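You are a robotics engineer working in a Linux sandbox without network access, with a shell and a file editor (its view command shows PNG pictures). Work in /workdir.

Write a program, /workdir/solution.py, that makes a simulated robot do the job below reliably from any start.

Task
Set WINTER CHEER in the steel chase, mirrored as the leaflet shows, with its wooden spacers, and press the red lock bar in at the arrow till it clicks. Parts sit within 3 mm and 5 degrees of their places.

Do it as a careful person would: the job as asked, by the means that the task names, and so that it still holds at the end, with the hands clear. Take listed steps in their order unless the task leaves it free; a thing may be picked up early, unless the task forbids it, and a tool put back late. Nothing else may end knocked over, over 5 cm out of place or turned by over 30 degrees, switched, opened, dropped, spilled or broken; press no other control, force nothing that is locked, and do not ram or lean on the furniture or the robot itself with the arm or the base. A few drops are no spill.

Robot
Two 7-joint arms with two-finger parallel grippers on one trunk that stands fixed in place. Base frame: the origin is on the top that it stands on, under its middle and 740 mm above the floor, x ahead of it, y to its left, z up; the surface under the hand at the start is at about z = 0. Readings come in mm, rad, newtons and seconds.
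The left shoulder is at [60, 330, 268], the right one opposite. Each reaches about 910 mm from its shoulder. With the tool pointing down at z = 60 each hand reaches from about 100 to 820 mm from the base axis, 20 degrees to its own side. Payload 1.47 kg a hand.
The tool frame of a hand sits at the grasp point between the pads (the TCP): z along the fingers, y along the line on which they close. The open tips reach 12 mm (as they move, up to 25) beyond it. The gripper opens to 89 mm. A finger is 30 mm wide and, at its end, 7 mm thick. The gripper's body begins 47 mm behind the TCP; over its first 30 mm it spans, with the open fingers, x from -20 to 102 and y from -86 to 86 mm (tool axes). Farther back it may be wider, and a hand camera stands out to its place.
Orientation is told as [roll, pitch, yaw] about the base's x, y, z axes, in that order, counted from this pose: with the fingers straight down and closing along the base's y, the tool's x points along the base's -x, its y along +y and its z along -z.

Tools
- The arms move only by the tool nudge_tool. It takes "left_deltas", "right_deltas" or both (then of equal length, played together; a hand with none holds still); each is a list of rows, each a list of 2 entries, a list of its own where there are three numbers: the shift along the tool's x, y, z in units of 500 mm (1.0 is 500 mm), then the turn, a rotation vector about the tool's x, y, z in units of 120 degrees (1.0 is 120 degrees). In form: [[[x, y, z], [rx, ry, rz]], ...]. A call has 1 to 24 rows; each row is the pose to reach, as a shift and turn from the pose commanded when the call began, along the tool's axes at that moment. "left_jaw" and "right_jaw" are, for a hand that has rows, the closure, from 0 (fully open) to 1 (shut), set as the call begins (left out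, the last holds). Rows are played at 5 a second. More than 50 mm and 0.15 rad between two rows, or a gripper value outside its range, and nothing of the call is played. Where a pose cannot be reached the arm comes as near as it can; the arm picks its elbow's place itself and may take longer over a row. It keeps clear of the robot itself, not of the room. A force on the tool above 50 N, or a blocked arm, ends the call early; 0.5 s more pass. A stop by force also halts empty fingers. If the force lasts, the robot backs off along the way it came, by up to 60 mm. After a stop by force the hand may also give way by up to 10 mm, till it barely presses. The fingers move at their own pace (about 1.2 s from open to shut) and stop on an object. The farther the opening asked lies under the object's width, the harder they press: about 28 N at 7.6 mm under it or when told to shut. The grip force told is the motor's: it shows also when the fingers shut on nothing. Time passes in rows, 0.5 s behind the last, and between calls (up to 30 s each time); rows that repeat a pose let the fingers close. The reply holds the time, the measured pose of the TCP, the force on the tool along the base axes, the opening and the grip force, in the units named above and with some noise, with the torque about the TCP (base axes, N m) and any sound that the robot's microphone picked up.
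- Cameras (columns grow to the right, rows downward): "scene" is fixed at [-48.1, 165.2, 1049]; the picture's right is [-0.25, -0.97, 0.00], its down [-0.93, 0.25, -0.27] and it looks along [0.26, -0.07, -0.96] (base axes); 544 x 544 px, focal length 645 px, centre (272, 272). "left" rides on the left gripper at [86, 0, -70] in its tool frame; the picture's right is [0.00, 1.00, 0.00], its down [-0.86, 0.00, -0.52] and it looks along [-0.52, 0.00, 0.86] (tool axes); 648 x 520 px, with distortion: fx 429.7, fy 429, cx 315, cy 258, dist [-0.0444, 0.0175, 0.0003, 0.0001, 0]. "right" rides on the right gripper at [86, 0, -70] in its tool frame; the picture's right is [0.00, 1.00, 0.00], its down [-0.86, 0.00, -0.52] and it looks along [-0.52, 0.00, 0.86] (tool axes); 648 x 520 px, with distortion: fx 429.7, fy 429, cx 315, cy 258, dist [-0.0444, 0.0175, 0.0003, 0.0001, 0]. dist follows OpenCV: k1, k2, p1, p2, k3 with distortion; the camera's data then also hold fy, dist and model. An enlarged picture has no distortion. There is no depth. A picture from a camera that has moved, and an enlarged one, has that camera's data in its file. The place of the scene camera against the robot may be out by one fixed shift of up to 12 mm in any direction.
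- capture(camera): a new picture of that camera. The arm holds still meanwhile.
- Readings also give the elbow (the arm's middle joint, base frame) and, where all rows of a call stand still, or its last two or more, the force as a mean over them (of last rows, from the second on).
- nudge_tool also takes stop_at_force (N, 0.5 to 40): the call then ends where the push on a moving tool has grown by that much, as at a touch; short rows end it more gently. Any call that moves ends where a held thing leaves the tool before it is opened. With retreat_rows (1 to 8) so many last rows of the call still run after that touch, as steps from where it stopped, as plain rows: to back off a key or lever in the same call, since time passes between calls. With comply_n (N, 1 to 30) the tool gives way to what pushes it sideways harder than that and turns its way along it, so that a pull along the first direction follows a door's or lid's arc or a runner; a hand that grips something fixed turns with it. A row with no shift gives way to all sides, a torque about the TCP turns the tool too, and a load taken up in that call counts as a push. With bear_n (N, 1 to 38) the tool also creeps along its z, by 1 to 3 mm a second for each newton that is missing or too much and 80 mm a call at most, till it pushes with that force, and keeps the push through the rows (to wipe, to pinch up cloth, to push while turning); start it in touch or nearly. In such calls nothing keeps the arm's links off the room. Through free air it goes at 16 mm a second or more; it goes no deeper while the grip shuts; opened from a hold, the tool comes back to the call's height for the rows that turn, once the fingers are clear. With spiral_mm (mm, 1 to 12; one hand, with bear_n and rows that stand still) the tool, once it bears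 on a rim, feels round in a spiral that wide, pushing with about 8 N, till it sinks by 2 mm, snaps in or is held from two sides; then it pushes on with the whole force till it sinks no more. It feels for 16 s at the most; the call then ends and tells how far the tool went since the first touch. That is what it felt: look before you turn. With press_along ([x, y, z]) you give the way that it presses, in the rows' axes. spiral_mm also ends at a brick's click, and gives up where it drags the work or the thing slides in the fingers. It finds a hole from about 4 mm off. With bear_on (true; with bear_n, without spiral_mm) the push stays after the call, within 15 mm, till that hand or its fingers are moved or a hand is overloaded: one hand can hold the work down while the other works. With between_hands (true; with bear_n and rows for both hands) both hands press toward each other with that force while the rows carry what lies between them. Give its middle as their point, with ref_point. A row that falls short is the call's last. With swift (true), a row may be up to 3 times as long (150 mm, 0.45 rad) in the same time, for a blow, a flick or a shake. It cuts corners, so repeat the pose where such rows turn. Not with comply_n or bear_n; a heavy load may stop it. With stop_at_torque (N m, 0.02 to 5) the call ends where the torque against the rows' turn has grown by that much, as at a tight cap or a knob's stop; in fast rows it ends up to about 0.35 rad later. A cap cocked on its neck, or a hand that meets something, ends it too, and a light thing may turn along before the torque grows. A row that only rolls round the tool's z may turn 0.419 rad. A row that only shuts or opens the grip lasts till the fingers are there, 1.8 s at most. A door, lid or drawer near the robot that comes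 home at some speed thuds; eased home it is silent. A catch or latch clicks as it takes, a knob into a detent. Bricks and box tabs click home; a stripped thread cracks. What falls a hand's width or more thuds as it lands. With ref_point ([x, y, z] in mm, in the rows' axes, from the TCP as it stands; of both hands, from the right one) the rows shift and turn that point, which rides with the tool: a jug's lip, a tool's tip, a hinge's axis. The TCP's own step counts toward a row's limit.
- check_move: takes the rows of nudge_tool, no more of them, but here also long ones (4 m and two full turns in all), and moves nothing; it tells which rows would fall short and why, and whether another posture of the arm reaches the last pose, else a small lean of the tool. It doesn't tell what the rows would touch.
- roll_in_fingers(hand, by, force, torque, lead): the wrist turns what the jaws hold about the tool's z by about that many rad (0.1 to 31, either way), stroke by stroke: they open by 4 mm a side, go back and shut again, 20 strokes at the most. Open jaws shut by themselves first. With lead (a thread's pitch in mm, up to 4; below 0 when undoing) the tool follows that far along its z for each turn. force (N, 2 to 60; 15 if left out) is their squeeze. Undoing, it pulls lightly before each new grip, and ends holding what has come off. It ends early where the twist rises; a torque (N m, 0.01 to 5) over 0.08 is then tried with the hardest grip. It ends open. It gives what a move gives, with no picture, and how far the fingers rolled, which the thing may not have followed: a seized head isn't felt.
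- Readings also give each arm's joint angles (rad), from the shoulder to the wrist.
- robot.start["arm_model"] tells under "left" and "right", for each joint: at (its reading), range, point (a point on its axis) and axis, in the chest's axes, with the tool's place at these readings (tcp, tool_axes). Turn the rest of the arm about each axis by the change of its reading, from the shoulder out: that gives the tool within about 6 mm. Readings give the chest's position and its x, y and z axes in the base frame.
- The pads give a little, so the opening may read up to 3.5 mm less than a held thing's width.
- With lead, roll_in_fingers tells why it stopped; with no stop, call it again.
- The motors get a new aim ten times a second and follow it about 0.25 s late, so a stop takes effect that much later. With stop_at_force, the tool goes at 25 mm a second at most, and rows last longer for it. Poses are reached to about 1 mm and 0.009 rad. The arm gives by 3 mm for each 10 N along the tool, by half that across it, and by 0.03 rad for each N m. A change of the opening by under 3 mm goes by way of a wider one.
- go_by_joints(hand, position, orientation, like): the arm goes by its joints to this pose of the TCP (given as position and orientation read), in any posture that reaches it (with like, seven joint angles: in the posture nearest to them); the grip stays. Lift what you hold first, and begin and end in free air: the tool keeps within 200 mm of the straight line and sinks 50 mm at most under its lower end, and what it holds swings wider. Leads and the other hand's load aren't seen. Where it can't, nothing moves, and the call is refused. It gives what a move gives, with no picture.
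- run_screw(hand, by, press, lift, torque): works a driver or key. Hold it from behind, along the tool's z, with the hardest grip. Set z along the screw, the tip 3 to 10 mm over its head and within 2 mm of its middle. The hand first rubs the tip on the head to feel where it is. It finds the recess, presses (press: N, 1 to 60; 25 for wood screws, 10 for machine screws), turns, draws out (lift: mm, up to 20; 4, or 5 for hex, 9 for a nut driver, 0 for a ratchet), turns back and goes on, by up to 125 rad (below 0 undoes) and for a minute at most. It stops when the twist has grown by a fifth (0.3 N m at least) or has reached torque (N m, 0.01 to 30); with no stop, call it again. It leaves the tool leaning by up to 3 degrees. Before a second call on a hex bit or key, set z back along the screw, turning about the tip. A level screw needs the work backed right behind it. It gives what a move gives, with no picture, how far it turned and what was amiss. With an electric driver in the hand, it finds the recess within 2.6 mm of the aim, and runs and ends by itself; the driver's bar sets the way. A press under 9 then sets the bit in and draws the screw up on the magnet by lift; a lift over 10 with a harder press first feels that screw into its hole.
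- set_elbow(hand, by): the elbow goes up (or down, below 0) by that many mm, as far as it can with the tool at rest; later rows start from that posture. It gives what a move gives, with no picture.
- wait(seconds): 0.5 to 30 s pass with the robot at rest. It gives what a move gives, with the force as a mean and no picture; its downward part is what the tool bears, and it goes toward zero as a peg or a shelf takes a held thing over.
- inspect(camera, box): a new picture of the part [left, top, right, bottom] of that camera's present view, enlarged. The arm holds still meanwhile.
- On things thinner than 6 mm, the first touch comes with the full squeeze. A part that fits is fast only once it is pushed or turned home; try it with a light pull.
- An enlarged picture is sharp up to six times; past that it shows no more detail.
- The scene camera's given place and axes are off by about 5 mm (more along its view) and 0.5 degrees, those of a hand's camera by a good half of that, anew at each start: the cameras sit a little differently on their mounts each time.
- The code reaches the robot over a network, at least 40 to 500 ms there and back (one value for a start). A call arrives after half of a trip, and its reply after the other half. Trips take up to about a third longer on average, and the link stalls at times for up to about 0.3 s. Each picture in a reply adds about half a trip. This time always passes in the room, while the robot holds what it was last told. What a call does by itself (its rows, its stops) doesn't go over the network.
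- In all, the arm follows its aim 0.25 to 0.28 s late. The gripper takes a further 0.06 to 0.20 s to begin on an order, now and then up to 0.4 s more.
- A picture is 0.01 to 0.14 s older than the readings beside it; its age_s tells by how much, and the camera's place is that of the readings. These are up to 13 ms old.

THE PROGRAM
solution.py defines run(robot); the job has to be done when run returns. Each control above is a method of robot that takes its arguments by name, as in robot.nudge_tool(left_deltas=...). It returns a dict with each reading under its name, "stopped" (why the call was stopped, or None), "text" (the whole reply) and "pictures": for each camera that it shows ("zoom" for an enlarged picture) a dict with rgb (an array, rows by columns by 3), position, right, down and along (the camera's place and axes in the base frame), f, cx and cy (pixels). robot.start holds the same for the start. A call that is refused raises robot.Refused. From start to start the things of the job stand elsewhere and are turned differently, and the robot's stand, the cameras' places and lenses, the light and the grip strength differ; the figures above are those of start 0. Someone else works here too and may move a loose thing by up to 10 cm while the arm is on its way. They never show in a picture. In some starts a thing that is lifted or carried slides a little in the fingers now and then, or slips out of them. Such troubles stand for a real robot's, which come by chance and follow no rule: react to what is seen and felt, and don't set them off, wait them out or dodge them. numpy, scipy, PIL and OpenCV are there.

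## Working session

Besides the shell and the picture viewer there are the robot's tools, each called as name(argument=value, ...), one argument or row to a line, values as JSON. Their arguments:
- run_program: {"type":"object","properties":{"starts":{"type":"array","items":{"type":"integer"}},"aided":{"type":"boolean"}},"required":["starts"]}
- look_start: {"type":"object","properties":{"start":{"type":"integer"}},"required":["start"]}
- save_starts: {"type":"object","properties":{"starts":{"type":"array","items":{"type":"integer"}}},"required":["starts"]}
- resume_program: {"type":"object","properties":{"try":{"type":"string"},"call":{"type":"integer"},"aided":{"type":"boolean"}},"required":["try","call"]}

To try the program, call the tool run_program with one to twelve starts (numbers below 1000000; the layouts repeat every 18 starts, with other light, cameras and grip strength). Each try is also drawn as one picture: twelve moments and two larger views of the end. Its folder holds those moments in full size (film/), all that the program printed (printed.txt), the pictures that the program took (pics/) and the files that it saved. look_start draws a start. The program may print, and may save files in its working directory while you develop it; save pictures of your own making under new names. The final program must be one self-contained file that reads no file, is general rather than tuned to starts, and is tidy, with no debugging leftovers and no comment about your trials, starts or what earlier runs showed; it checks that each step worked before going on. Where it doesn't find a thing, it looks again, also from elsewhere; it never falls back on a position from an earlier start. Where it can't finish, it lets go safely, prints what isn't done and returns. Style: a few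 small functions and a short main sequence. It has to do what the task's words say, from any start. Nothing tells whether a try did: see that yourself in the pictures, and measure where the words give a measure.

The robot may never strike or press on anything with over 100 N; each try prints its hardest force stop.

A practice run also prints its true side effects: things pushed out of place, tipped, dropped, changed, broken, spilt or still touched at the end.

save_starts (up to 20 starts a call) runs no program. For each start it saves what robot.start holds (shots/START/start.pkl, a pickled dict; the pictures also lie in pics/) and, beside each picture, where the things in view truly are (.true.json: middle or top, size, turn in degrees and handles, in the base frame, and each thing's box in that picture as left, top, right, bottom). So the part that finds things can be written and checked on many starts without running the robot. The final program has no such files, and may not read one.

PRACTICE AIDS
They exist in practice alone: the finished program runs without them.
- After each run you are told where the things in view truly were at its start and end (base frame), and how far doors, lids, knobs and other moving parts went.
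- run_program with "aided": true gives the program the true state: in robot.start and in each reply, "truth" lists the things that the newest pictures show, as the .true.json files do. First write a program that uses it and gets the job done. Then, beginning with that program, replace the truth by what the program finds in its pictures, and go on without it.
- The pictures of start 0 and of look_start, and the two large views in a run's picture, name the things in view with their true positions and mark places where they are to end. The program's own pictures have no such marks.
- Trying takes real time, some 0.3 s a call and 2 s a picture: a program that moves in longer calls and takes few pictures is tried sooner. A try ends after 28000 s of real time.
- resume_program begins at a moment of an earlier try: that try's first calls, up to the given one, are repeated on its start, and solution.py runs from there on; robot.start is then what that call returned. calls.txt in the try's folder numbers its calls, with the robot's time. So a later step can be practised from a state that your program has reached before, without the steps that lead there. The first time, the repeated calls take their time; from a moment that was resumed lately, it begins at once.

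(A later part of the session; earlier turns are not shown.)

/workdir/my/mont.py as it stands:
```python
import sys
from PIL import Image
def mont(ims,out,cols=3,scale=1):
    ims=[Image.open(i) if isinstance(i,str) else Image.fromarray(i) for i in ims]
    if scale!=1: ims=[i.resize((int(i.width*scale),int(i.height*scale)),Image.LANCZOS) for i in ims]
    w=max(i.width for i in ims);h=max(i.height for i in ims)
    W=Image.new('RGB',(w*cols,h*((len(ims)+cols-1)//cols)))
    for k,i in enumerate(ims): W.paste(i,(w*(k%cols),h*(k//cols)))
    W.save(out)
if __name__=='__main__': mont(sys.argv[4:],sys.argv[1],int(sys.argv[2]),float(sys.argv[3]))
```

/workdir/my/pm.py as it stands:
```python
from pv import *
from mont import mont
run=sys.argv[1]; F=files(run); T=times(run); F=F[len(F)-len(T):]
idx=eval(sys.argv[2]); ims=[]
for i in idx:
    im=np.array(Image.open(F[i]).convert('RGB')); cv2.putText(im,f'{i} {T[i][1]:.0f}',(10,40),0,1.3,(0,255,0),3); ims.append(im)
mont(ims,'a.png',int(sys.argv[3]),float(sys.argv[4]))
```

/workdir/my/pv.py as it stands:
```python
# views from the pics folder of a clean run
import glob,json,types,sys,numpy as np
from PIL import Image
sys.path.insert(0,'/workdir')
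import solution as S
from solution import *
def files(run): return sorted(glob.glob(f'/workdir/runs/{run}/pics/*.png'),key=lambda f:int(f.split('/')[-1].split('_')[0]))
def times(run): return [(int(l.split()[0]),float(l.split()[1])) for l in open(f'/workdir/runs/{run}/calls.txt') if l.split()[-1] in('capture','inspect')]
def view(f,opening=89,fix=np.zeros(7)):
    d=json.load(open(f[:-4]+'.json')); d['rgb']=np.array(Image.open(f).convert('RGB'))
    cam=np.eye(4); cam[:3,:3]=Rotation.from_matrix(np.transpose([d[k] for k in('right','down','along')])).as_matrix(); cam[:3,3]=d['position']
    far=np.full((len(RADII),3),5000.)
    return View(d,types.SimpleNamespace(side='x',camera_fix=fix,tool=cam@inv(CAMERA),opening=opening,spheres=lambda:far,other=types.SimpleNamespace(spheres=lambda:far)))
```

```bash
cd /workdir; cat src/a_head.py src/b_shapes.py
```

```text
"""Set WINTER CHEER in the steel chase and lock it with the red bar.

Lengths are in mm and angles in rad. A pose is a 4 x 4 matrix in the base frame.
"""
import collections
import contextlib
import functools
import heapq
import itertools
import re
from dataclasses import dataclass, field, replace

import cv2
import numpy as np
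from scipy import ndimage
from scipy.spatial.transform import Rotation

RANDOM = np.random.default_rng(0)


class Trouble(Exception):
    """A step did not work out."""


class NotFound(Trouble):
    """A part was not seen anywhere."""


# ---------------------------------------------------------------- geometry

X, Y, Z = range(3)


def turn(axis, angle):
    """Pose (or array of poses) turned about one coordinate axis."""
    angle = np.asarray(angle, float)
    i, j = (axis + 1) % 3, (axis + 2) % 3
    pose = np.zeros(angle.shape + (4, 4))
    pose[..., axis, axis] = pose[..., 3, 3] = 1
    pose[..., i, i] = pose[..., j, j] = np.cos(angle)
    pose[..., j, i] = np.sin(angle)
    pose[..., i, j] = -pose[..., j, i]
    return pose


def shift(x=0.0, y=0.0, z=0.0):
    pose = np.eye(4)
    pose[:3, 3] = x, y, z
    return pose


def flat(x, y, z, yaw):
    return shift(x, y, z) @ turn(Z, yaw)


def twist(step):
    """Pose of a shift and a rotation vector."""
    pose = shift(*step[:3])
    pose[:3, :3] = cv2.Rodrigues(np.array(step[3:], float))[0]
    return pose


def untwist(pose):
    return np.r_[pose[:3, 3], Rotation.from_matrix(pose[:3, :3]).as_rotvec()]


def inv(pose):
    return np.linalg.inv(pose)


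def apply(pose, points):
    points = np.asarray(points, float)
    return points @ np.swapaxes(pose[..., :3, :3], -1, -2) + (pose[:3, 3] if pose.ndim == 2 else pose[..., None, :3, 3])


def yaw_of(pose):
    return np.arctan2(pose[1, 0], pose[0, 0])


def norm(vectors):
    return np.sqrt((vectors * vectors).sum(-1))


def grid(*axes):
    return np.stack(np.meshgrid(*axes, indexing="ij"), -1).reshape(-1, len(axes)).astype(float)


def box_distance(points, low, high):
    """Distance of points from a box, below zero inside it."""
    out = np.maximum(np.subtract(low, points), np.subtract(points, high))
    return norm(np.maximum(out, 0)) + np.minimum(out.max(-1), 0)


def box_crossed(eye, points, low, high, beyond=False):
    """Whether the line of sight to each point passes through a box before it gets there (or beyond it)."""
    rays = points - eye
    length = norm(rays)
    slope = length[:, None] / np.where(rays == 0, 1e-9, rays)
    first, second = (np.add(low, 0.05) - eye) * slope, (np.subtract(high, 0.05) - eye) * slope
    enter, leave = np.minimum(first, second).max(1), np.maximum(first, second).min(1)
    return (enter < leave) & (beyond | (enter < length))


# ---------------------------------------------------------------- the parts

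GLYPHS = {  # outlines of the mirrored letters, as x y pairs; F, M and U are spares
    "W": "-18.2 19 -9.3 19 -6.8 -4.9 -4.2 19 4.2 19 6.8 -4.9 9.3 19 18.2 19 13.2 -19 2.3 -19 0 -.7 -2.3 -19 -13.2 -19",
    "I": "-4.4 19 4.4 19 4.4 -19 -4.4 -19",
    "N": "-11.2 19 -2.4 19 -2.4 .9 2 19 11.2 19 11.2 -19 2.3 -19 2.3 .1 -2.4 -19 -11.2 -19",
    "T": "-9.9 19 9.9 19 9.9 11.8 4.5 11.8 4.5 -19 -4.5 -19 -4.5 11.8 -9.9 11.8",
    "E": "-8.9 19 9.35 19 9.35 -19 -9.35 -19 -9.35 -11.8 .2 -11.8 .2 -2.8 -8.5 -2.8 -8.5 4.2 .2 4.2 .2 11.8 -8.9 11.8",
    "R": "11.15 19 11.15 -19 1.9 -19 1.9 -1.5 -.8 -2.1 -1.7 -4.3 -1.7 -19 -10.6 -19 -10.6 -4.8 -9.6 -1 -6.7 .9 "
         "-10.2 3.5 -11.15 8.4 -10.8 12.8 -9.4 16.5 -6.8 18.4 -3 19 | 1.9 12.1 -1.3 11.8 -2.4 8.4 -1.3 5.2 1.9 4.9",
    "C": "-11 4 -11 9 -10.3 13.4 -8.2 16.5 -4.8 18.4 0 19 4.8 18.4 8.2 16.5 10.3 13.4 11 9 11 -9 10.3 -13.4 8.2 -16.5 "
         "4.8 -18.4 0 -19 -4.8 -18.4 -8.2 -16.5 -10.3 -13.4 -11 -9 -11 -2.65 -2.25 -2.65 -2.25 -9.5 -1.6 -11.6 0 -12.3 "
         "1.6 -11.6 2.25 -9.5 2.25 9.5 1.6 11.7 0 12.4 -1.6 11.7 -2.25 9.5 -2.25 4",
    "H": "-11.2 19 -2.25 19 -2.25 5.4 2.25 5.4 2.25 19 11.2 19 11.2 -19 2.25 -19 2.25 -1.6 -2.25 -1.6 -2.25 -19 "
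         "-11.2 -19",
    "F": "-9.1 19 9.1 19 9.1 -19 0 -19 0 -1.7 -8.7 -1.7 -8.7 5.5 0 5.5 0 11.7 -9.1 11.7",
    "M": "-17.85 19 -3.85 19 0 -4 3.85 19 17.85 19 17.85 -19 9.6 -19 9.6 8.3 4 -19 -4 -19 -9.6 8.3 -9.6 -19 -17.85 -19",
    "U": "-11 19 -2.3 19 -2.3 -9.5 -1.6 -11.6 0 -12.3 1.6 -11.6 2.3 -9.5 2.3 19 11 19 11 -8 10.3 -13 8.2 -16.4 "
         "4.8 -18.4 0 -19 -4.8 -18.4 -8.2 -16.4 -10.3 -13 -11 -8"}
LETTER_LENGTH, LETTER_BODY, LETTER_HEIGHT = 42.0, 20.4, 23.0
FLOOR, RIM, POCKET = 8.0, 16.0, np.array([85.6, 51.8])  # the chase's heights, and half the size of its opening
ARROW = np.array([(-100, -12), (-88, 0), (-100, 12)])
# Weights on log R, G and B that bring out a colour.
RED, OCHRE, TAN, WHITE, WOOD = (1, -1.8, 0.8), (-1, 1.8, -0.8), (0, 1, -1), (0, 0, 1), (1, 0, -1)


def rectangle(low, high):
    return grid((low[X], high[X]), (low[Y], high[Y]))[[0, 2, 3, 1]]


def prism_edges(outline, low, high, spacing, least=0):
    """Rows of point, direction and the two face normals, along the edges of an anticlockwise outline's prism."""
    up, rows = np.array([0, 0, 1.0]), []
    corners = np.c_[outline, np.full(len(outline), low)]
    sides = np.roll(corners, -1, 0) - corners
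    normals = np.cross(sides, up) / norm(sides)[:, None]
    for corner, side, normal, before in zip(corners, sides, normals, np.roll(normals, 1, 0)):
        rise = (high - low) * up
        for start, way, face in ((corner, side, -up), (corner + rise, side, up), (corner, rise, before)):
            count = max(int(norm(way) / spacing), least)
            rows += [(start + way * (i + 0.7) / (count + 0.4), way / norm(way), normal, face) for i in range(count)]
    return np.array(rows)


class Shape:
    """A part made of boxes. Its frame stands in the middle of its foot, turned like the chase once it is set."""

    def __init__(self, name, boxes, colour, symmetric=False):
        self.name, self.boxes, self.colour, self.symmetric = name, np.array(boxes, float), colour, symmetric
        self.corners = np.concatenate([grid(*box.T) for box in self.boxes])
        self.size = np.ptp(self.corners, axis=0)
        self.solids, self.upright, self.roll = self.boxes, self, 0.0
        spacing = 1.2 + self.size.max() / 70
        self.edges = np.concatenate([prism_edges(rectangle(*box), *box[:, Z], spacing, 9) for box in self.boxes])
        self.plan = grid(*[np.linspace(-r, r, round(2 * r / spacing) + 1) for r in self.size[:2] / 2 + 4.4], [0])
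        self.outside = np.min([box_distance(self.plan[:, :2], *box[:, :2]) for box in self.boxes], 0)

    def distance(self, points):
        return np.min([box_distance(points, *box) for box in self.solids], 0)

    def covers(self, eye, points, beyond=False):
        return np.any([box_crossed(eye, points, *box, beyond) for box in self.boxes], 0)

    def pattern(self, eye):
        """Points that show the part's colour (1) and points that do not (0), seen from the eye."""
        face, ring = self.plan[self.outside < -0.5], self.plan[self.outside > 0.5]
        tops = [high[Z] * (box_distance(face[:, :2], low[:2], high[:2]) < 0) for low, high in self.boxes]
        face[:, Z] = np.max(tops, 0)
        ring = np.r_[ring, ring + (0, 0, self.boxes[0, 1, Z])]
        ring = ring[~self.covers(eye, ring, beyond=True)]
        return np.r_[face, ring], np.r_[np.ones(len(face)), np.zeros(len(ring))]

    def edge_weights(self, eye):
        """How much each edge point counts, seen from the eye; edges at the foot lie in shadow."""
        points = self.edges[:, 0]
        facing = np.einsum("nfi,ni->nf", self.edges[:, 2:], eye - points) > 0
        return facing.any(1) * ~self.covers(eye, points) * np.where(points[:, Z] > 0, 1, 0.3)


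class Letter(Shape):
    """A tan block with a dark letter raised on it."""

    def __init__(self, name):
        outlines = [np.array(text.split(), float).reshape(-1, 2)[::-1] for text in GLYPHS[name].split("|")]
        half = np.array([max(outlines[0][:, X].max() + 2, 7), LETTER_LENGTH / 2])
        super().__init__(name, [((*-half, 0), (*half, LETTER_BODY))], TAN, symmetric=name in "IN")
        self.edges = np.concatenate([self.edges] + [prism_edges(o, LETTER_BODY, LETTER_HEIGHT, 2) for o in outlines])
        self.ink = cv2.fillPoly(np.zeros((300, 300), np.uint8), [np.int32(o * 5 + 150.5) for o in outlines], 1)
        self.ink = cv2.erode(self.ink, np.ones((3, 3), np.uint8)) > 0
        self.plan = self.plan[self.outside < -0.5]
        self.solids = np.r_[self.boxes, [((*2 - half, LETTER_BODY), (*half - 2, LETTER_HEIGHT))]]

    def inked(self, points):
        column, row = np.clip(points[:, :2] * 5 + 150.5, 0, 299).astype(int).T
        return self.ink[row, column]

    def covers(self, eye, points, beyond=False):
        rays = (eye - points) / np.maximum(eye[Z] - points[:, 2:], 1e-3)
        heights = np.linspace(LETTER_BODY + 1, LETTER_HEIGHT, 3)
        behind = [self.inked(points + rays * (z - points[:, 2:])) for z in heights]
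        return super().covers(eye, points, beyond) | (np.any(behind, 0) & (points[:, Z] < LETTER_BODY + 1))

    def pattern(self, eye):
        dark, light = self.plan[self.inked(self.plan)] + (0, 0, LETTER_HEIGHT), self.plan + (0, 0, LETTER_BODY)
        light = light[~self.inked(light) & ~self.covers(eye, light)]
        return np.r_[light, dark], np.r_[np.ones(len(light)), np.zeros(len(dark))]

    def edge_weights(self, eye):
        points = self.edges[:, 0]
        crease = (np.einsum("nfi,ni->nf", self.edges[:, 2:], eye - points) > 0).all(1)
        return super().edge_weights(eye) * np.where(crease, 0.5 * (points[:, Z] <= LETTER_BODY), 1)


class Chase(Shape):
    """The steel frame, known by its outer edges and its arrow."""

    def __init__(self):
        super().__init__("chase", [((-100.6, -66.8, 0), (100.6, 66.8, RIM))], WHITE)
        arrow = prism_edges(ARROW, RIM - 1, RIM + 0.2, 1.5)
        self.edges = np.r_[self.edges, arrow[arrow[:, 0, Z] > RIM]]
        self.plan, self.outside = self.plan[self.outside > -8], self.outside[self.outside > -8]

    def distance(self, points):
        return np.maximum(super().distance(points), -box_distance(points, (*-POCKET, FLOOR), (*POCKET, 1000)))


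class Fallen(Shape):
    """A part that lies on another face than its foot. Rolling its +x side up brings it nearer to standing."""

    def __init__(self, upright, fall):
        boxes = np.sort(apply(fall, upright.boxes), 1).round(6)
        boxes -= (*boxes[0].mean(0)[:2], boxes[:, 0, Z].min())
        super().__init__(upright.name, boxes, RED if upright.colour == RED else OCHRE, symmetric=len(boxes) == 1)
        width, _, height = np.ptp(boxes[0], axis=0)
        self.upright, self.roll = upright, 0.0 if upright is BAR else np.arctan2(width, height) + 0.26


@functools.cache
def fallen_shapes(shape):
    quarter_turns = {BAR: [(1, 1)], LOCK: [(1, 0), (1, 2), (2, 0)], SPACER: [(1, 0), (1, 1)]}
    ways = quarter_turns.get(shape, [(1, 0), (1, 1), (2, 0)])
    return [Fallen(shape, turn(Y, tip * np.pi / 2) @ turn(Z, yaw * np.pi / 2)) for tip, yaw in ways]


LETTERS = {name: Letter(name) for name in GLYPHS}
SPACER = Shape("spacer", [((-7.4, -21, 0), (7.4, 21, 18))], RED, symmetric=True)
BAR = Shape("spacing bar", [((-77.4, -9, 0), (77.4, 9, 15))], RED, symmetric=True)
LOCK = Shape("lock bar", [((0, -51.5, 0), (16, 51.5, 20)), ((-16, -14, 8), (0, 14, 20))], RED)
CHASE = Chase()


@dataclass(eq=False)
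class Part:
    shape: Shape
    pose: np.ndarray
    likeness: float = 0.0  # how well its pattern matched
    support: float = 0.0  # the share of its edges that were found
    misses: int = 0  # how often a step with it has failed

    @property
    def score(self):
        return (self.likeness + self.support) / 2

    @property
    def top(self):
        return apply(self.pose, (0, 0, self.shape.size[Z]))

    @property
    def middle(self):
        return apply(self.pose, self.shape.boxes[0].mean(0))

    @property
    def corners(self):
        return apply(self.pose, self.shape.corners)

    @property
    def outline(self):
        return apply(self.pose, self.shape.edges[:, 0])

    def distance(self, points):
        return self.shape.distance(apply(inv(self.pose), points))

    def covers(self, eye, points, beyond=False):
        return self.shape.covers(apply(inv(self.pose), eye), apply(inv(self.pose), points), beyond)
```

```bash
cd /workdir; cat src/f_plan.py src/g_hand.py; cat src/z_debug.py my/ev.sh
```

```text
# ---------------------------------------------------------------- choosing grips and places

RISE = 42  # how far above its place a part is carried
GRIP_TRIES = 2  # with one arm at one tool pose
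FINGER_HALF = 15
OVER_BAR = 16.2  # finger tips this high above the chase's floor clear the spacing bar


@dataclass
class Grip:
    pose: np.ndarray  # of the tool, in the part's frame
    width: float
    cost: float


@dataclass
class Plan:
    cost: float
    part: Part
    arm: Arm
    grip: Grip
    opening: float  # of the fingers as they come down
    joints: np.ndarray  # the posture above the part
    target: np.ndarray = None
    hold: np.ndarray = None  # the part's pose in the tool's frame, once it is held


def grip_at(x, y, height, yaw, width, lean=0.0):
    """The grip that has the finger tips at this place on a part."""
    pose = flat(x, y, height, yaw) @ turn(Y, lean) @ DOWN @ shift(z=-tip_depth(width))
    return Grip(pose, width, 2 * abs(lean) + np.hypot(x, y) / 15 + max(height - 13, 0))


def setting_grips(shape):
    """Series of grips, each from deep to shallow, that keep the fingers clear of the chase and of what is in it."""
    if isinstance(shape, Fallen):
        return []
    if shape is LOCK:
        x, heights, width = -FINGER_HALF - 1.5, [10], 28
    elif shape is BAR:
        x, heights, width = 0, [5, 10], shape.size[Y]
    else:
        x, width = min(shape.size[X] / 2 - FINGER_HALF - 2.2, 0), LETTER_LENGTH
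        heights = [12.2] if shape is SPACER else [14.8 if shape is LETTERS["I"] else 13.3, OVER_BAR]
    return [[grip_at(x, 0, height, yaw, width) for height in heights] for yaw in (0, np.pi)]


@functools.cache
def other_grips(shape):
    """Series of grips, each from deep to shallow, that serve to fetch a part from an awkward place."""
    series = []
    for (low, high), quarter, side, lean in itertools.product(shape.boxes, range(4), (0, -1, 1), (0, -0.35, 0.35, 0.7)):
        size, (along, across) = high - low, (Y, X) if quarter % 2 else (X, Y)
        x, y, _ = (low + high) / 2 + side * max(size[along] / 3, 9) * np.eye(3)[along]
        deep = low[Z] + max(size[Z] / 2 - 1, 2.5 + FINGER_HALF * np.sin(abs(lean)))
        series.append([])
        for height in np.r_[deep, np.arange(high[Z] - 3.2, deep, -1.5)[::-1]] if size[across] < 50 else ():
            grip = grip_at(x, y, height, quarter * np.pi / 2, size[across], lean)
            pad = grid(range(-14, 15, 2), [0], tip_depth(grip.width) - np.arange(0.5, 24))
            area = 2 * (box_distance(apply(grip.pose, pad), low, high) < 0).sum()
            if area > 40 and shape.distance(apply(grip.pose, finger_points(grip.width, grip.width + 16))).min() > 0.7:
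                series[-1].append(replace(grip, cost=2 * abs(lean) + np.hypot(x, y) / 15 + 150 / area))
    return list(filter(None, series))


def levelled(grip, part):
    """The grip turned about its lower finger tip, so that the fingers close more nearly level on a tilted part."""
    _, slope, steepness = (part.pose @ grip.pose)[Z, :3]
    angle = np.clip(np.arctan2(slope, -steepness), -0.3, 0.3)
    tip = shift(0, -np.sign(slope) * grip.width / 2, tip_depth(grip.width))
    return Grip(grip.pose @ tip @ turn(X, angle) @ inv(tip), grip.width, grip.cost + 3 * abs(angle))


@functools.cache
def finger_points(width, opening, gap=2):
    """Points, in the tool's frame, that fill the room the fingers take as they open from a gap beside a width."""
    levels = [(0, 7), (8, 13), (16, 13), (30, 16), (46, 26), (75, 60 - opening / 6)]
    along, tip = np.linspace(-FINGER_HALF, FINGER_HALF, 11), tip_depth(width)
    finger = np.concatenate([grid(along, np.linspace(width / 2 + gap, opening / 2 + thickness, 6), [tip - up])
                             for up, thickness in levels])
    return np.r_[finger, finger * (1, -1, 1)]


def free_opening(bench, part, tool, width, margin=0.7):
    """The widest opening round a grip on a part at which the fingers neither touch nor pinch other things, or None."""
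    others = [other for other in bench.beside(part) if other.distance(tool[:3, 3]) < 110]
    for opening in width + np.array([16, 12, 9, 6, 4]):
        points = apply(tool, finger_points(width, opening))
        swept = np.r_[points, apply(tool, finger_points(width, opening, gap=-2))]
        gaps = [other.distance(points if other.shape is CHASE else swept).min() for other in others]
        if min([*gaps, (points[:, Z] - bench.room.ground(points)).min()]) > margin:
            return opening
    return None


def reach(arm, tool, opening, like=None):
    """Cost and posture above a tool pose, from which the arm can go down to it; or None."""
    return arm.best_posture([shift(z=RISE) @ tool, tool], opening, like)


def view_is_free(tool, part):
    """Whether the camera of a hand that comes down to this pose sees the part past the mast."""
    eyes = [(shift(z=height) @ tool @ CAMERA)[:3, 3] for height in (RISE, RISE / 2)]
    blocked = [box_crossed(eye, part.corners, *MAST_PLATE) | hidden(eye, part.corners, MAST, MAST_RADII)
               for eye in eyes]
    return np.mean(blocked, 1).max() < 0.2


def roomy_grips(bench, part, series):
    """From each series, the deepest grip for which the fingers have room, with their opening."""
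    sloping = [grips for grips in series if abs((part.pose @ grips[0].pose)[Z, Y]) > 0.1]
    for grips in series + [[levelled(grip, part) for grip in grips] for grips in sloping]:
        for grip in grips:
            if opening := free_opening(bench, part, part.pose @ grip.pose, grip.width):
                yield grip, opening
                break


def pick_options(bench, part, series):
    """The arms and grips with which a part can be lifted, as plans without a target."""
    for grip, opening in roomy_grips(bench, part, series):
        tool = part.pose @ grip.pose
        for arm in bench.arms if view_is_free(tool, part) else ():
            failures = sum(arm is other and norm(untwist(inv(tool) @ pose) * (1, 1, 1, 40, 40, 40)) < 8
                           for other, pose in bench.failed)
            if failures < GRIP_TRIES and (found := reach(arm, tool, opening)):
                cost = found[0] + grip.cost + 6 / (opening - grip.width) + 3 * failures
                yield Plan(cost, part, arm, grip, opening, found[1])


def with_target(plan, target):
    """The plan that goes on to put the part at the target, or None if the arm cannot."""
    found = reach(plan.arm, target @ plan.grip.pose, plan.grip.width + 8)
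    return found and replace(plan, cost=plan.cost + found[0], target=target)


def rolled(plan, roll):
    """The plan that lets the part go just above the origin, rolled by an angle; or None if the fingers forbid it."""
    tipped, grip = turn(Y, -roll), plan.grip
    foot = apply(tipped, plan.part.shape.corners)[:, Z].min()
    fingers = apply(tipped @ grip.pose, finger_points(grip.width, grip.width + 8))[:, Z].min()
    fall, lean = max(foot - fingers + 1.5, 0), norm((tipped @ grip.pose)[:2, Z])
    if fall > 6 or lean > 0.83:
        return None
    return replace(plan, cost=plan.cost + fall + 3 * lean, target=shift(z=fall - foot) @ tipped)


def with_spots(bench, plans, spots):
    """Yield the best of some plans for one spot after another, rolling a fallen part over where that can be done."""
    for roll in dict.fromkeys([plans[0].part.shape.roll, 0]):
        ways = sorted(filter(None, (rolled(plan, roll) for plan in plans)), key=lambda way: way.cost)[:16]
        for spot in spots:
            roomy = [way for way in ways if way.grip.width + 16 ==
                     free_opening(bench, way.part, spot @ way.target @ way.grip.pose, way.grip.width)]
            if plan := cheapest(with_target(way, spot @ way.target) for way in roomy):
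                yield plan


def cheapest(plans):
    return min(filter(None, plans), key=lambda plan: plan.cost, default=None)


def free_spots(bench, part):
    """Poses on the mat with room round them for the part and the fingers, the roomiest first."""
    outline = grid(*[np.linspace(-r, r, 3 + int(r / 6)) for r in part.shape.size[:2] / 2], [9])
    poses = np.array([bench.room.mat @ flat(x, y, 0, yaw) for x, y, yaw in
                      grid(range(-110, 111, 22), range(-286, 287, 22), np.arange(4) * np.pi / 2)])
    points = apply(poses, outline)
    room = np.min([other.distance(points).min(1) for other in bench.beside(part) + bench.taken_spots], 0)
    room[bench.room.ground(points).min(1) < 0] = 0
    order = np.argsort(norm(poses[:, :2, 3] - (300, 0)) / 15 - np.minimum(room, 45) + RANDOM.uniform(0, 3, len(room)))
    return poses[order[room[order] > 24]]


def plan_direct(bench, parts, target):
    """The best way to bring one of the parts to the target in one go, or None."""
    return cheapest(with_target(plan, target) for part in parts
                    for plan in pick_options(bench, part, setting_grips(part.shape)))


def plan_aside(bench, parts, target):
    """A way to bring one of the parts to a free spot from which it can go on to the target."""
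    for part in parts:
        options = list(pick_options(bench, part, other_grips(part.shape)))
        onward = [(arm, grip) for arm in bench.arms for grip, *_ in setting_grips(part.shape.upright)
                  if reach(arm, target @ grip.pose, grip.width + 8)]
        spots = (spot for spot in free_spots(bench, part)
                 if any(reach(arm, spot @ grip.pose, FULL_OPENING) for arm, grip in onward))
        if options and (plan := next(with_spots(bench, options, list(itertools.islice(spots, 25))), None)):
            return plan
    bench.forget(parts[0])
    raise Trouble(f"the {parts[0].shape.name} cannot be gripped where it lies")


# ---------------------------------------------------------------- picking up and putting down

TOUCH = 6  # newtons that end a careful move


def confirm(bench, view, part):
    """Measure a loose part anew; it is forgotten if it is no longer there."""
    others = bench.beside(part)
    found = level_out(bench, view, read_part(view, relocate(view, part, others)), others)
    if found.shape.symmetric and found.pose[:3, X] @ part.pose[:3, X] < 0:
        found.pose = found.pose @ turn(Z, np.pi)
    log('confirm', pp(found), versus(None, found))  #DEBUG
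    if found.score < SURE - 0.05:
        bench.forget(part)
        raise Trouble(f"the {part.shape.name} is not where it was seen")
    same = found.shape is part.shape and found.pose[:3, X] @ part.pose[:3, X] > 0.9
    part.shape, part.pose = found.shape, found.pose
    bench.note(part)
    if not same:
        raise Trouble(f"the {part.shape.name} was taken for something else")


def is_held(plan):
    return -4 < plan.arm.opening - plan.grip.width < 4.5 and plan.arm.squeeze > 8


def find_in_hand(plan):
    """Measure how the part sits in the fingers. Gives the view."""
    arm, part = plan.arm, plan.part
    view = arm.picture()
    found = relocate(view, Part(part.shape, view.tool @ plan.hold))
    log('in hand', pp(found), 'change', ps(inv(view.tool @ plan.hold) @ found.pose))  #DEBUG
    if not is_held(plan) or found.score < 0.6:
        raise Trouble(f"the {part.shape.name} is not seen in the fingers")
    part.pose, plan.hold = found.pose, inv(view.tool) @ found.pose
    arm.load = apply(plan.hold, part.shape.corners)
    return view


def pick_up(bench, plan):
    """Look at a part from close by, grip it and lift it."""
    arm, part, grip = plan.arm, plan.part, plan.grip
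    arm.set_opening(plan.opening)
    arm.travel(plan.joints)
    view = arm.picture()
    scan(bench, arm, view)
    confirm(bench, view, part)
    if not arm.move(part.pose @ grip.pose @ shift(z=-18), stop_at_force=TOUCH):
        raise Trouble("the hand does not get to the part")
    confirm(bench, arm.picture(), part)
    tool = part.pose @ grip.pose
    opening = free_opening(bench, part, tool, grip.width, margin=0)
    above = opening and arm.move(tool @ shift(z=-15), opening=opening, rest=2)
    if not (above and arm.move(tool, row_length=3, stop_at_force=TOUCH)):
        raise Trouble("there is no room for the fingers")
    arm.set_opening(max(grip.width - 10, 0))
    if not is_held(plan):
        raise Trouble(f"the fingers missed the {part.shape.name}")
    bench.loose.remove(part)
    plan.hold = inv(arm.tool) @ part.pose
    arm.move(shift(z=RISE) @ tool, row_length=10)
    find_in_hand(plan)
    arm.rise()


def carry(plan, target):
    """Bring the held part above a target. Gives a view from there."""
    found = reach(plan.arm, target @ inv(plan.hold), plan.grip.width + 8, like=plan.arm.joints)
    if not found:
        raise Trouble("the arm cannot reach the place")
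    plan.arm.travel(found[1])
    return find_in_hand(plan)


def ease_to(plan, pose):
    """Move the held part slowly to a pose, stopping at a touch. Tells whether it got there."""
    arrived = plan.arm.move(pose @ inv(plan.hold), row_length=3, stop_at_force=TOUCH)
    if "blocked" in str(plan.arm.reply["stopped"]):
        raise Trouble(f"the {plan.arm.side} arm is blocked")
    return arrived


def let_go(plan):
    arm = plan.arm
    arm.set_opening(max(arm.opening, plan.grip.width + 7))
    arm.load, plan.hold = np.zeros((0, 3)), None
    arm.move(arm.commanded @ shift(z=-20), row_length=7)
    arm.rise()


def tip_over(plan):
    """Stroke the bar that stands on edge between the fingers onto its broad side."""
    plan.arm.set_opening(plan.grip.width + 16)
    for across, up in ((6.5, 1), (7.5, 9), (12, 1.5)):
        plan.arm.move(shift(z=up) @ plan.arm.commanded @ shift(y=across), row_length=3, stop_at_force=TOUCH)


def put_down(bench, plan):
    """Stand the held part on a free spot."""
    part = plan.part
    scan(bench, plan.arm, carry(plan, plan.target), held=[part])
    if any(other.distance(apply(plan.target, part.shape.corners)).min() < 15 for other in bench.loose):
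        raise Trouble("the spot is no longer free")
    ease_to(plan, shift(z=0.3) @ plan.target)
    find_in_hand(plan)
    if part.pose[Z, 3] > plan.target[Z, 3] + 4:
        bench.taken_spots.append(Part(part.shape, plan.target))
        raise Trouble("the spot is not free")
    if part.shape in fallen_shapes(BAR):
        tip_over(plan)
    let_go(plan)
    bench.note(part)
    if isinstance(part.shape, Fallen):
        bench.forget(part)


def put_away(bench, plan):
    """Rid the hand of its part on a free spot, level or else as it has slid. Tells whether that worked."""
    for attempt in range(6):
        if not is_held(plan):
            break
        spots = free_spots(bench, plan.part)[3 * attempt:120]
        level = replace(plan, grip=replace(plan.grip, pose=inv(plan.hold)))
        if way := next(itertools.chain(with_spots(bench, [level], spots), with_spots(bench, [plan], spots)), None):
            plan.target = way.target @ way.grip.pose @ plan.hold
            plan.target[Z, 3] -= apply(plan.target, plan.part.shape.corners)[:, Z].min(initial=0)
            with contextlib.suppress(Trouble):
                plan.arm.rise()
                put_down(bench, plan)
                return True
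    return False


def recover(bench, plan):
    """After a mishap, leave the hand empty and above the table."""
    arm = plan.arm
    if plan.hold is None:
        let_go(plan)
    elif not put_away(bench, plan):
        if is_held(plan):
            arm.move(shift(z=-arm.lowest(arm.joints)) @ arm.tool, row_length=3, stop_at_force=TOUCH)
        bench.lose(Part(plan.part.shape, shift(*(arm.tool @ plan.hold)[:2, 3])))
        let_go(plan)


import pickle, time
np.set_printoptions(precision=2, suppress=True, linewidth=200)
LOGF = []
T0 = time.time()
def log(*a):
    if not LOGF: LOGF.append(open('log.txt', 'w'))
    print(int(time.time() - T0), *[round(float(x), 2) if isinstance(x, (float, np.floating)) else x for x in a], file=LOGF[0], flush=True)
def extra(r):
    return ' | '.join(l[:110] for l in r['text'].split('\n') if not l.startswith(('left_', 'right_', 'chest', 'clock', 'left joints allow', 'right joints allow')))
def ps(pose):
    return '(' + ' '.join(f'{v:.1f}' for v in pose[:3, 3]) + ' / ' + ' '.join(f'{v:.1f}' for v in Rotation.from_matrix(pose[:3, :3]).as_euler('xyz', degrees=True)) + ')'
def pp(p):
    return f"{p.shape.name}{'*' + str(p.shape.size.round()) if isinstance(p.shape, Fallen) else ''}{ps(p.pose)} {p.likeness:.2f} {p.support:.2f};"
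TRUTH = [[]]
def versus(arm, part):
    if not TRUTH[0]: return ''
    c = apply(part.pose, (0, 0, part.shape.size[Z] / 2))
    t = min(TRUTH[0], key=lambda t: np.linalg.norm(c[:2] - t['centre'][:2]))
    return f"TRUE {t['name']} d={c[:2] - t['centre'][:2]} yaw {t['yaw']} tilt {t['tilt']} z {t['foot_top_z']}"
SAVED = [0]
def keep(view, reply):
    if 'truth' in reply:
        t = reply['truth']; TRUTH[0] = t['things'] if isinstance(t, dict) else t
    d = {k: v for k, v in view.raw.items()}
    d['rgb'] = cv2.imencode('.jpg', d['rgb'], [cv2.IMWRITE_JPEG_QUALITY, 97, cv2.IMWRITE_JPEG_SAMPLING_FACTOR, cv2.IMWRITE_JPEG_SAMPLING_FACTOR_444])[1]
    SAVED[0] += 1
    with open('views.pkl', 'ab') as f: pickle.dump(dict(tag='', n=SAVED[0], raw=d, tool=view.tool, side=view.side, opening=view.opening, fix=view.fix, robot=view.robot, truth=TRUTH[0]), f)
    log('view', SAVED[0])
#!/bin/bash
# events of a run
grep -E "${2:-CHAOS|TROUBLE2|WRONG|examined|leant}" /workdir/runs/$1/log.txt | grep -v "TROUBLE2 chaos" | sed "s/'name': //; s/'centre': //; s/'foot_top_z': //; s/ block//; s/letter //; s/'//g" | cut -c1-${3:-170}
```

```bash
cd /workdir/my; time python3 t45.py
```

```text
chase chase(311.5 -8.3 0.3 / 0.0 0.1 -90.1) 0.90 0.90; change (-0.7 -0.5 0.3 / 0.0 0.1 -0.1) 
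chase chase(311.4 -8.5 0.1 / 0.0 0.3 -90.0) 0.93 0.91; change (0.2 -0.1 -0.3 / -0.0 0.2 0.1) 
[(array([-60., 115.,  19.]), np.float64(-1.0)), (array([-29., 115.,  19.]), np.float64(-1.0)), (array([  7., 114.,  19.]), np.float64(-0.4)), (array([-95.,  -1.,  18.]), np.float64(2.4)), (array([ 82., -41.,  19.]), np.float64(-3.5)), (array([-62.,  -1.,  19.]), np.float64(-4.4)), (array([-61., -44.,  19.]), np.float64(7.5)), (array([81., -0., 19.]), np.float64(-3.6))] [-61.4 -30.2   8. ]
examined 4 spacer(281.4 52.6 8.1 / 0.7 0.4 -90.1) 0.69 0.72; spacer*[18. 42. 15.](281.3 51.1 11.1 / 0.7 1.1 -90.2) 0.69 0.72; 
('(0.3 0.2 -0.3 / 0.6 0.1 -0.1)', np.True_)
examined 4 spacer*[18. 42. 15.](281.1 50.6 11.4 / 0.0 -1.3 -89.9) 0.84 0.84; spacer(281.0 52.3 8.1 / -0.0 -0.7 -89.7) 0.69 0.90; 
('(2.2 -0.2 3.0 / 0.0 -1.7 0.1)', False)
examined 4 spacer(280.9 52.4 8.1 / -0.8 -0.7 -89.8) 0.92 0.69; spacer*[18. 42. 15.](281.2 49.9 11.9 / -0.3 -4.1 -89.7) 0.90 0.69; 
('(0.5 -0.3 -0.3 / -0.9 -1.0 0.2)', np.True_)
spacer(281.4 52.5 8.4 / 0.0 0.4 -89.4) 0.93 0.81;
spacer(281.9 53.5 8.4 / -0.1 0.3 -91.1) 0.95 0.96;
spacer(281.1 52.2 8.4 / 0.1 0.3 -89.9) 0.96 0.94;
spacer(281.1 52.5 8.4 / -0.0 0.3 -89.7) 0.95 1.00;
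spacer(281.5 52.5 8.4 / 0.2 0.3 -89.3) 0.91 0.94;
spacer(281.1 53.1 8.4 / 0.2 0.2 -89.7) 0.04 0.91;
real	0m6.597s
user	0m6.754s
sys	0m0.111s
```

```bash
cd /workdir; cat src/d_view.py; cd my; python3 pm.py 027_start148 "range(232,240)" 4 0.6
```

```text
# ---------------------------------------------------------------- pictures

CAMERA = shift(86, 0, -70) @ turn(Y, -0.5432) @ turn(Z, np.pi / 2)  # a hand camera in its tool's frame
FOCAL, CENTRE, PICTURE = 429.5, np.array([315, 258]), np.array([648, 520])
SHADE, CONTRAST = 0.6, 0.05  # the share of brightness that edges disregard, and the change that makes a clear edge


class View:
    """A picture of a hand camera, with where the camera and the robot were."""

    def __init__(self, picture, arm):
        self.raw, self.side, self.fix = picture, arm.side, np.array(arm.camera_fix)  #DEBUG
        self.rgb = np.ascontiguousarray(picture["rgb"])
        self.tool, self.opening = arm.tool.copy(), arm.opening
        axes = Rotation.from_matrix(np.transpose([picture[key] for key in ("right", "down", "along")]))
        self.tool[:3, :3] = axes.as_matrix() @ CAMERA[:3, :3].T
        self.robot = np.r_[arm.spheres(), arm.other.spheres()]
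        self.told_focal = np.array([picture["f"], picture.get("fy", picture["f"])])
        self.centre = np.array([picture["cx"], picture["cy"]]) - 0.5
        self.radial = picture.get("dist", (0, 0))[:2]
        self.correct(arm.camera_fix)

    def correct(self, fix):
        """Apply a calibration: the camera's shift and turn on its mount, and the error of its focal length."""
        self.camera = self.tool @ CAMERA @ twist(fix[:6])
        self.eye, self.focal = self.camera[:3, 3], self.told_focal * (1 + fix[6])

    def pixels(self, points):
        local = (points - self.eye) @ self.camera[:3, :3]
        ray = local[..., :2] / np.maximum(local[..., 2:], 1e-3)
        square = np.minimum((ray * ray).sum(-1, keepdims=True), 4)
        return ray * (1 + square * (self.radial[0] + square * self.radial[1])) * self.focal + self.centre

    def point(self, pixels, height):
        """Where the rays through pixels are at this height."""
        ray = (pixels - self.centre) / self.focal
        square = (ray * ray).sum(-1, keepdims=True)
        ray = ray / (1 + square * (self.radial[0] + square * self.radial[1]))
        ray = np.concatenate([ray, np.ones_like(square)], -1) @ self.camera[:3, :3].T
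        return self.eye + ray * (height - self.eye[Z]) / ray[..., 2:]

    def scale(self, point):
        """Pixels to the mm at a point."""
        return self.focal[0] / max((point - self.eye) @ self.camera[:3, Z], 30)

    def shows(self, points, parts=()):
        """Which points lie in the picture and are hidden neither by the fingers nor by these parts."""
        pixels = self.pixels(points)
        seen = ((pixels > 2) & (pixels < np.array(self.rgb.shape[1::-1]) - 3)).all(1)
        half = self.opening / 2
        finger = np.array([(-17, half + 1.5, -60), (17, half + 17, tip_depth(self.opening) + 1)])
        for box in (finger, np.sort(finger * (1, -1, 1), 0)):
            seen &= ~box_crossed(apply(inv(self.tool), self.eye), apply(inv(self.tool), points), *box)
        for part in parts:
            if (part.distance(points) < 40).any():
                seen &= ~part.covers(self.eye, points)
        return seen

    def levels(self, sigma):
        """The logarithm of the blurred picture."""
        return np.log(cv2.GaussianBlur(self.rgb.astype(np.float32), (0, 0), sigma) + 12)

    def colour(self, weights, sigma):
        return self.levels(sigma) @ np.float32(weights)


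def sample(image, pixels):
    pixels = np.clip(pixels, -1e4, 1e4).astype(np.float32)
    return cv2.remap(image, pixels[..., 0], pixels[..., 1], cv2.INTER_LINEAR, borderMode=cv2.BORDER_REPLICATE)


def blur_for(pixels):
    """One of a few blur widths, suited to samples that many pixels apart."""
    return 0.6 * 1.5 ** max(round(np.log(pixels * 0.8) / np.log(1.5)), 0)


def match(view, shape, pose, reach=0.0, step=1.5, others=()):
    """The part shifted across the table, by up to reach, to where its pattern matches best."""
    points, labels = shape.pattern(apply(inv(pose), view.eye))
    points = apply(pose, points)
    seen = view.shows(points, others)
    for other in others:
        if other.shape.colour == shape.colour == RED:
            unmistaken = seen & ((labels > 0) | ~other.covers(view.eye, points, beyond=True))
            seen = unmistaken if unmistaken[labels == 0].sum() >= 15 else seen
    if seen @ labels <= labels.sum() / 2 or seen[labels == 0].sum() < 8:
        return Part(shape, pose)
    points, labels, middle = points[seen], labels[seen] - labels[seen].mean(), points.mean(0)
    steps = np.arange(-(reach // step), reach // step + 1) * step
    shifts = grid(steps, steps, [0])
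    pixels = view.pixels(points) + (view.pixels(middle + shifts) - view.pixels(middle))[:, None]
    values = sample(view.colour(shape.colour, blur_for(0.7 * step * view.scale(middle))), pixels)
    low, high = [values[:, group].mean(1, keepdims=True) for group in (labels < 0, labels > 0)]
    values = np.clip(values, low, high)
    likeness = values @ np.float32(labels) / (len(labels) * labels.std() * np.hypot(values.std(1), 0.02))
    return Part(shape, shift(*shifts[likeness.argmax()]) @ pose, likeness.max())


def edge_offsets(view, part, reach, others=()):
    """Points on a part's edges, with the direction across, the offset in the picture, the weight and the contrast."""
    weights = part.shape.edge_weights(apply(inv(part.pose), view.eye))
    points = apply(part.pose, part.shape.edges[:, 0])
    used = (weights > 0) & view.shows(points, others)
    points, along = points[used], part.shape.edges[used, 1] @ part.pose[:3, :3].T
    across = np.cross(along, points - view.eye)
    across /= norm(across)[:, None]
    if not used.any():
        return points, across, np.zeros(0), np.zeros(0), np.zeros(0)
    scale = view.scale(points.mean(0))
    step = max(reach, 2 / scale) / 7
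    places = np.arange(-8, 9)
    image = view.levels(blur_for(step * scale))
    lines = points[:, None] + places[:, None] * step * across[:, None]
    profile = sum(sample(image, view.pixels(lines + slide * along[:, None])) for slide in (-0.6, 0, 0.6)) / 3
    profile -= SHADE * profile.mean(2, keepdims=True)
    change = norm(profile[:, 2:] - profile[:, :-2])
    best = (change * np.exp(-(places[1:-1] / 6.0) ** 2))[:, 1:-1].argmax(1)
    before, peak, after = change[np.arange(len(best))[:, None], best[:, None] + np.arange(3)].T
    fine = np.clip((after - before) / np.maximum(2 * (2 * peak - before - after), 1e-6), -1, 1)
    contrast = np.minimum(peak / min(step * scale, 1) / CONTRAST, 1)
    return points, across, (places[best + 2] + fine) * step, weights[used], contrast


def twist_rows(pose, points, across):
    """How a small shift and turn in the axes of a pose moves points across their edges."""
    across = across @ pose[:3, :3]
    return np.c_[across, np.cross(apply(inv(pose), points), across)]


def robust_step(rows, offsets, weights, tolerance, freedom, pull):
    """Least-squares step that discounts outliers, drawn toward pull as far as the rows leave it open."""
    stiffness, step = 1 / np.square(freedom), np.zeros(len(freedom))
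    for width in (3, 1.5, 1, 1):
        weighted = rows.T * weights / (tolerance * (1 + ((offsets - rows @ step) / (width * tolerance)) ** 2)) ** 2
        step = np.linalg.solve(weighted @ rows + np.diag(stiffness), weighted @ offsets + stiffness * pull)
    return step


# How freely a fit may shift and turn a part, along and about its axes.
LYING, RESTING = (9, 9, 0.15, 0.006, 0.006, 0.3), (9, 9, 0.7, 0.04, 0.04, 0.3)
FREE, TUMBLED = (7, 7, 2, 0.1, 0.1, 0.2), (9, 9, 9, 0.3, 0.3, 0.3)
NEAR, FAR = (1.6, 1, 0.7), (4, 2.5, 1.6, 1, 0.7)  # how far from its edges a fit looks, round by round


def fit(view, part, freedom=LYING, reaches=FAR[1:], others=(), more_views=()):
    """The part moved so that its edges lie on those in the picture."""
    fitted, views = Part(part.shape, part.pose), [view, *more_views]
    for reach in reaches:
        edges = [edge_offsets(each, fitted, reach, others) for each in views]
        points, across, offsets, weights, contrast = map(np.concatenate, zip(*edges))
        if len(points) < 12:
            return Part(part.shape, part.pose)
        tolerance = max(0.4 * reach, 0.6 / view.scale(points.mean(0)))
        rows = twist_rows(fitted.pose, points, across)
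        step = robust_step(rows, offsets, weights * contrast, tolerance, freedom, untwist(inv(fitted.pose) @ part.pose))
        fitted.pose = fitted.pose @ twist(step)
        fitted.support = np.average((abs(offsets - rows @ step) < tolerance) * contrast, weights=weights)
    matches = [match(each, part.shape, fitted.pose, step=0.5, others=others) for each in views]
    fitted.likeness = np.mean([each.likeness for each in matches])
    return fitted


def best_of(parts):
    return max(parts, key=lambda part: part.score)


def relocate(view, part, others=()):
    """The best fit of a part that may have shifted or tilted a little."""
    shifted = match(view, part.shape, part.pose, 9, others=others)
    guesses = (part, NEAR), (part, FAR), (shifted, FAR)
    found = best_of(fit(view, guess, FREE, reaches, others) for guess, reaches in guesses)
    if found.support < 0.7:
        top = shift(z=part.shape.size[Z])
        tilts = [top @ turn(axis, angle) @ inv(top) for axis in (X, Y) for angle in (-0.45, -0.2, 0.2, 0.45)]
        starts = [match(view, part.shape, shifted.pose @ tilt, 5, others=others) for tilt in tilts]
        tilted = best_of(fit(view, start, FREE, FAR, others) for start in starts)
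        if tilted.score > found.score + 0.03:
            return tilted
    return found


def rough_calibration(views, letter):
    """The letter's pose and the camera's sideways shift that agree best with where each view has its pattern."""
    rows = [np.c_[view.camera[:2, :2].T, -np.eye(2)] for view in views]
    offsets = [(match(view, letter.shape, letter.pose, 28).top - letter.top) @ view.camera[:3, :2] for view in views]
    x, y, *sideways = np.linalg.lstsq(np.concatenate(rows), np.concatenate(offsets), rcond=None)[0]
    return shift(x, y) @ letter.pose, np.r_[sideways, np.zeros(5)]


def calibrate(views, letter):
    """The camera correction with which a letter lies at one place in all views, and how well the worst agrees."""
    first, fix = rough_calibration(views, letter)
    letter, freedom = Part(letter.shape, first), np.r_[1, 1, 1, 0.003, 0.003, 0.003, 0.005, LYING]
    for reach in (*FAR, 0.7):
        system = []
        for view in views:
            view.correct(fix)
            points, across, offsets, weights, contrast = edge_offsets(view, letter, reach)
            mount = -twist_rows(view.camera, points, across)
            zoom = -(mount[:, :2] * apply(inv(view.camera), points)[:, :2]).sum(1)
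            system.append(np.c_[mount, zoom, twist_rows(letter.pose, points, across), offsets, weights * contrast])
        system = np.concatenate(system)
        pull = np.r_[-fix, untwist(inv(letter.pose) @ first)]
        step = robust_step(system[:, :-2], system[:, -2], system[:, -1], 0.4 * reach, freedom, pull)
        fix, letter.pose = fix + step[:7], letter.pose @ twist(step[7:])
    return fix, min(match(view, letter.shape, letter.pose, step=0.5).likeness for view in views)


def hidden(eye, points, centres, radii):
    """Whether one of the spheres stands between the eye and each point."""
    rays, ways = points - eye, centres - eye
    along = np.clip(rays @ ways.T / (rays * rays).sum(-1)[:, None], 0, 1)
    return (norm(along[..., None] * rays[:, None] - ways) < radii).any(1)


def in_sight(camera, spheres, points):
    """Which points a hand camera sees well: from above, past the fingers and past the robot."""
    local = apply(inv(camera), points)
    pixels = local[:, :2] / np.maximum(local[:, 2:], 1) * FOCAL + CENTRE
    rays = camera[:3, 3] - points
    seen = ((pixels > 35) & (pixels < (610, 300))).all(1) & (rays[:, Z] > 0.77 * norm(rays))
    centres, radii = np.r_[spheres, MAST, [(45, 0, 96)]], np.r_[RADII, RADII, MAST_RADII, 30] + 8
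    far = norm(centres - camera[:3, 3]) > 150
    seen[seen] = ~hidden(camera[:3, 3], points[seen], centres[far], radii[far])
    return seen
```

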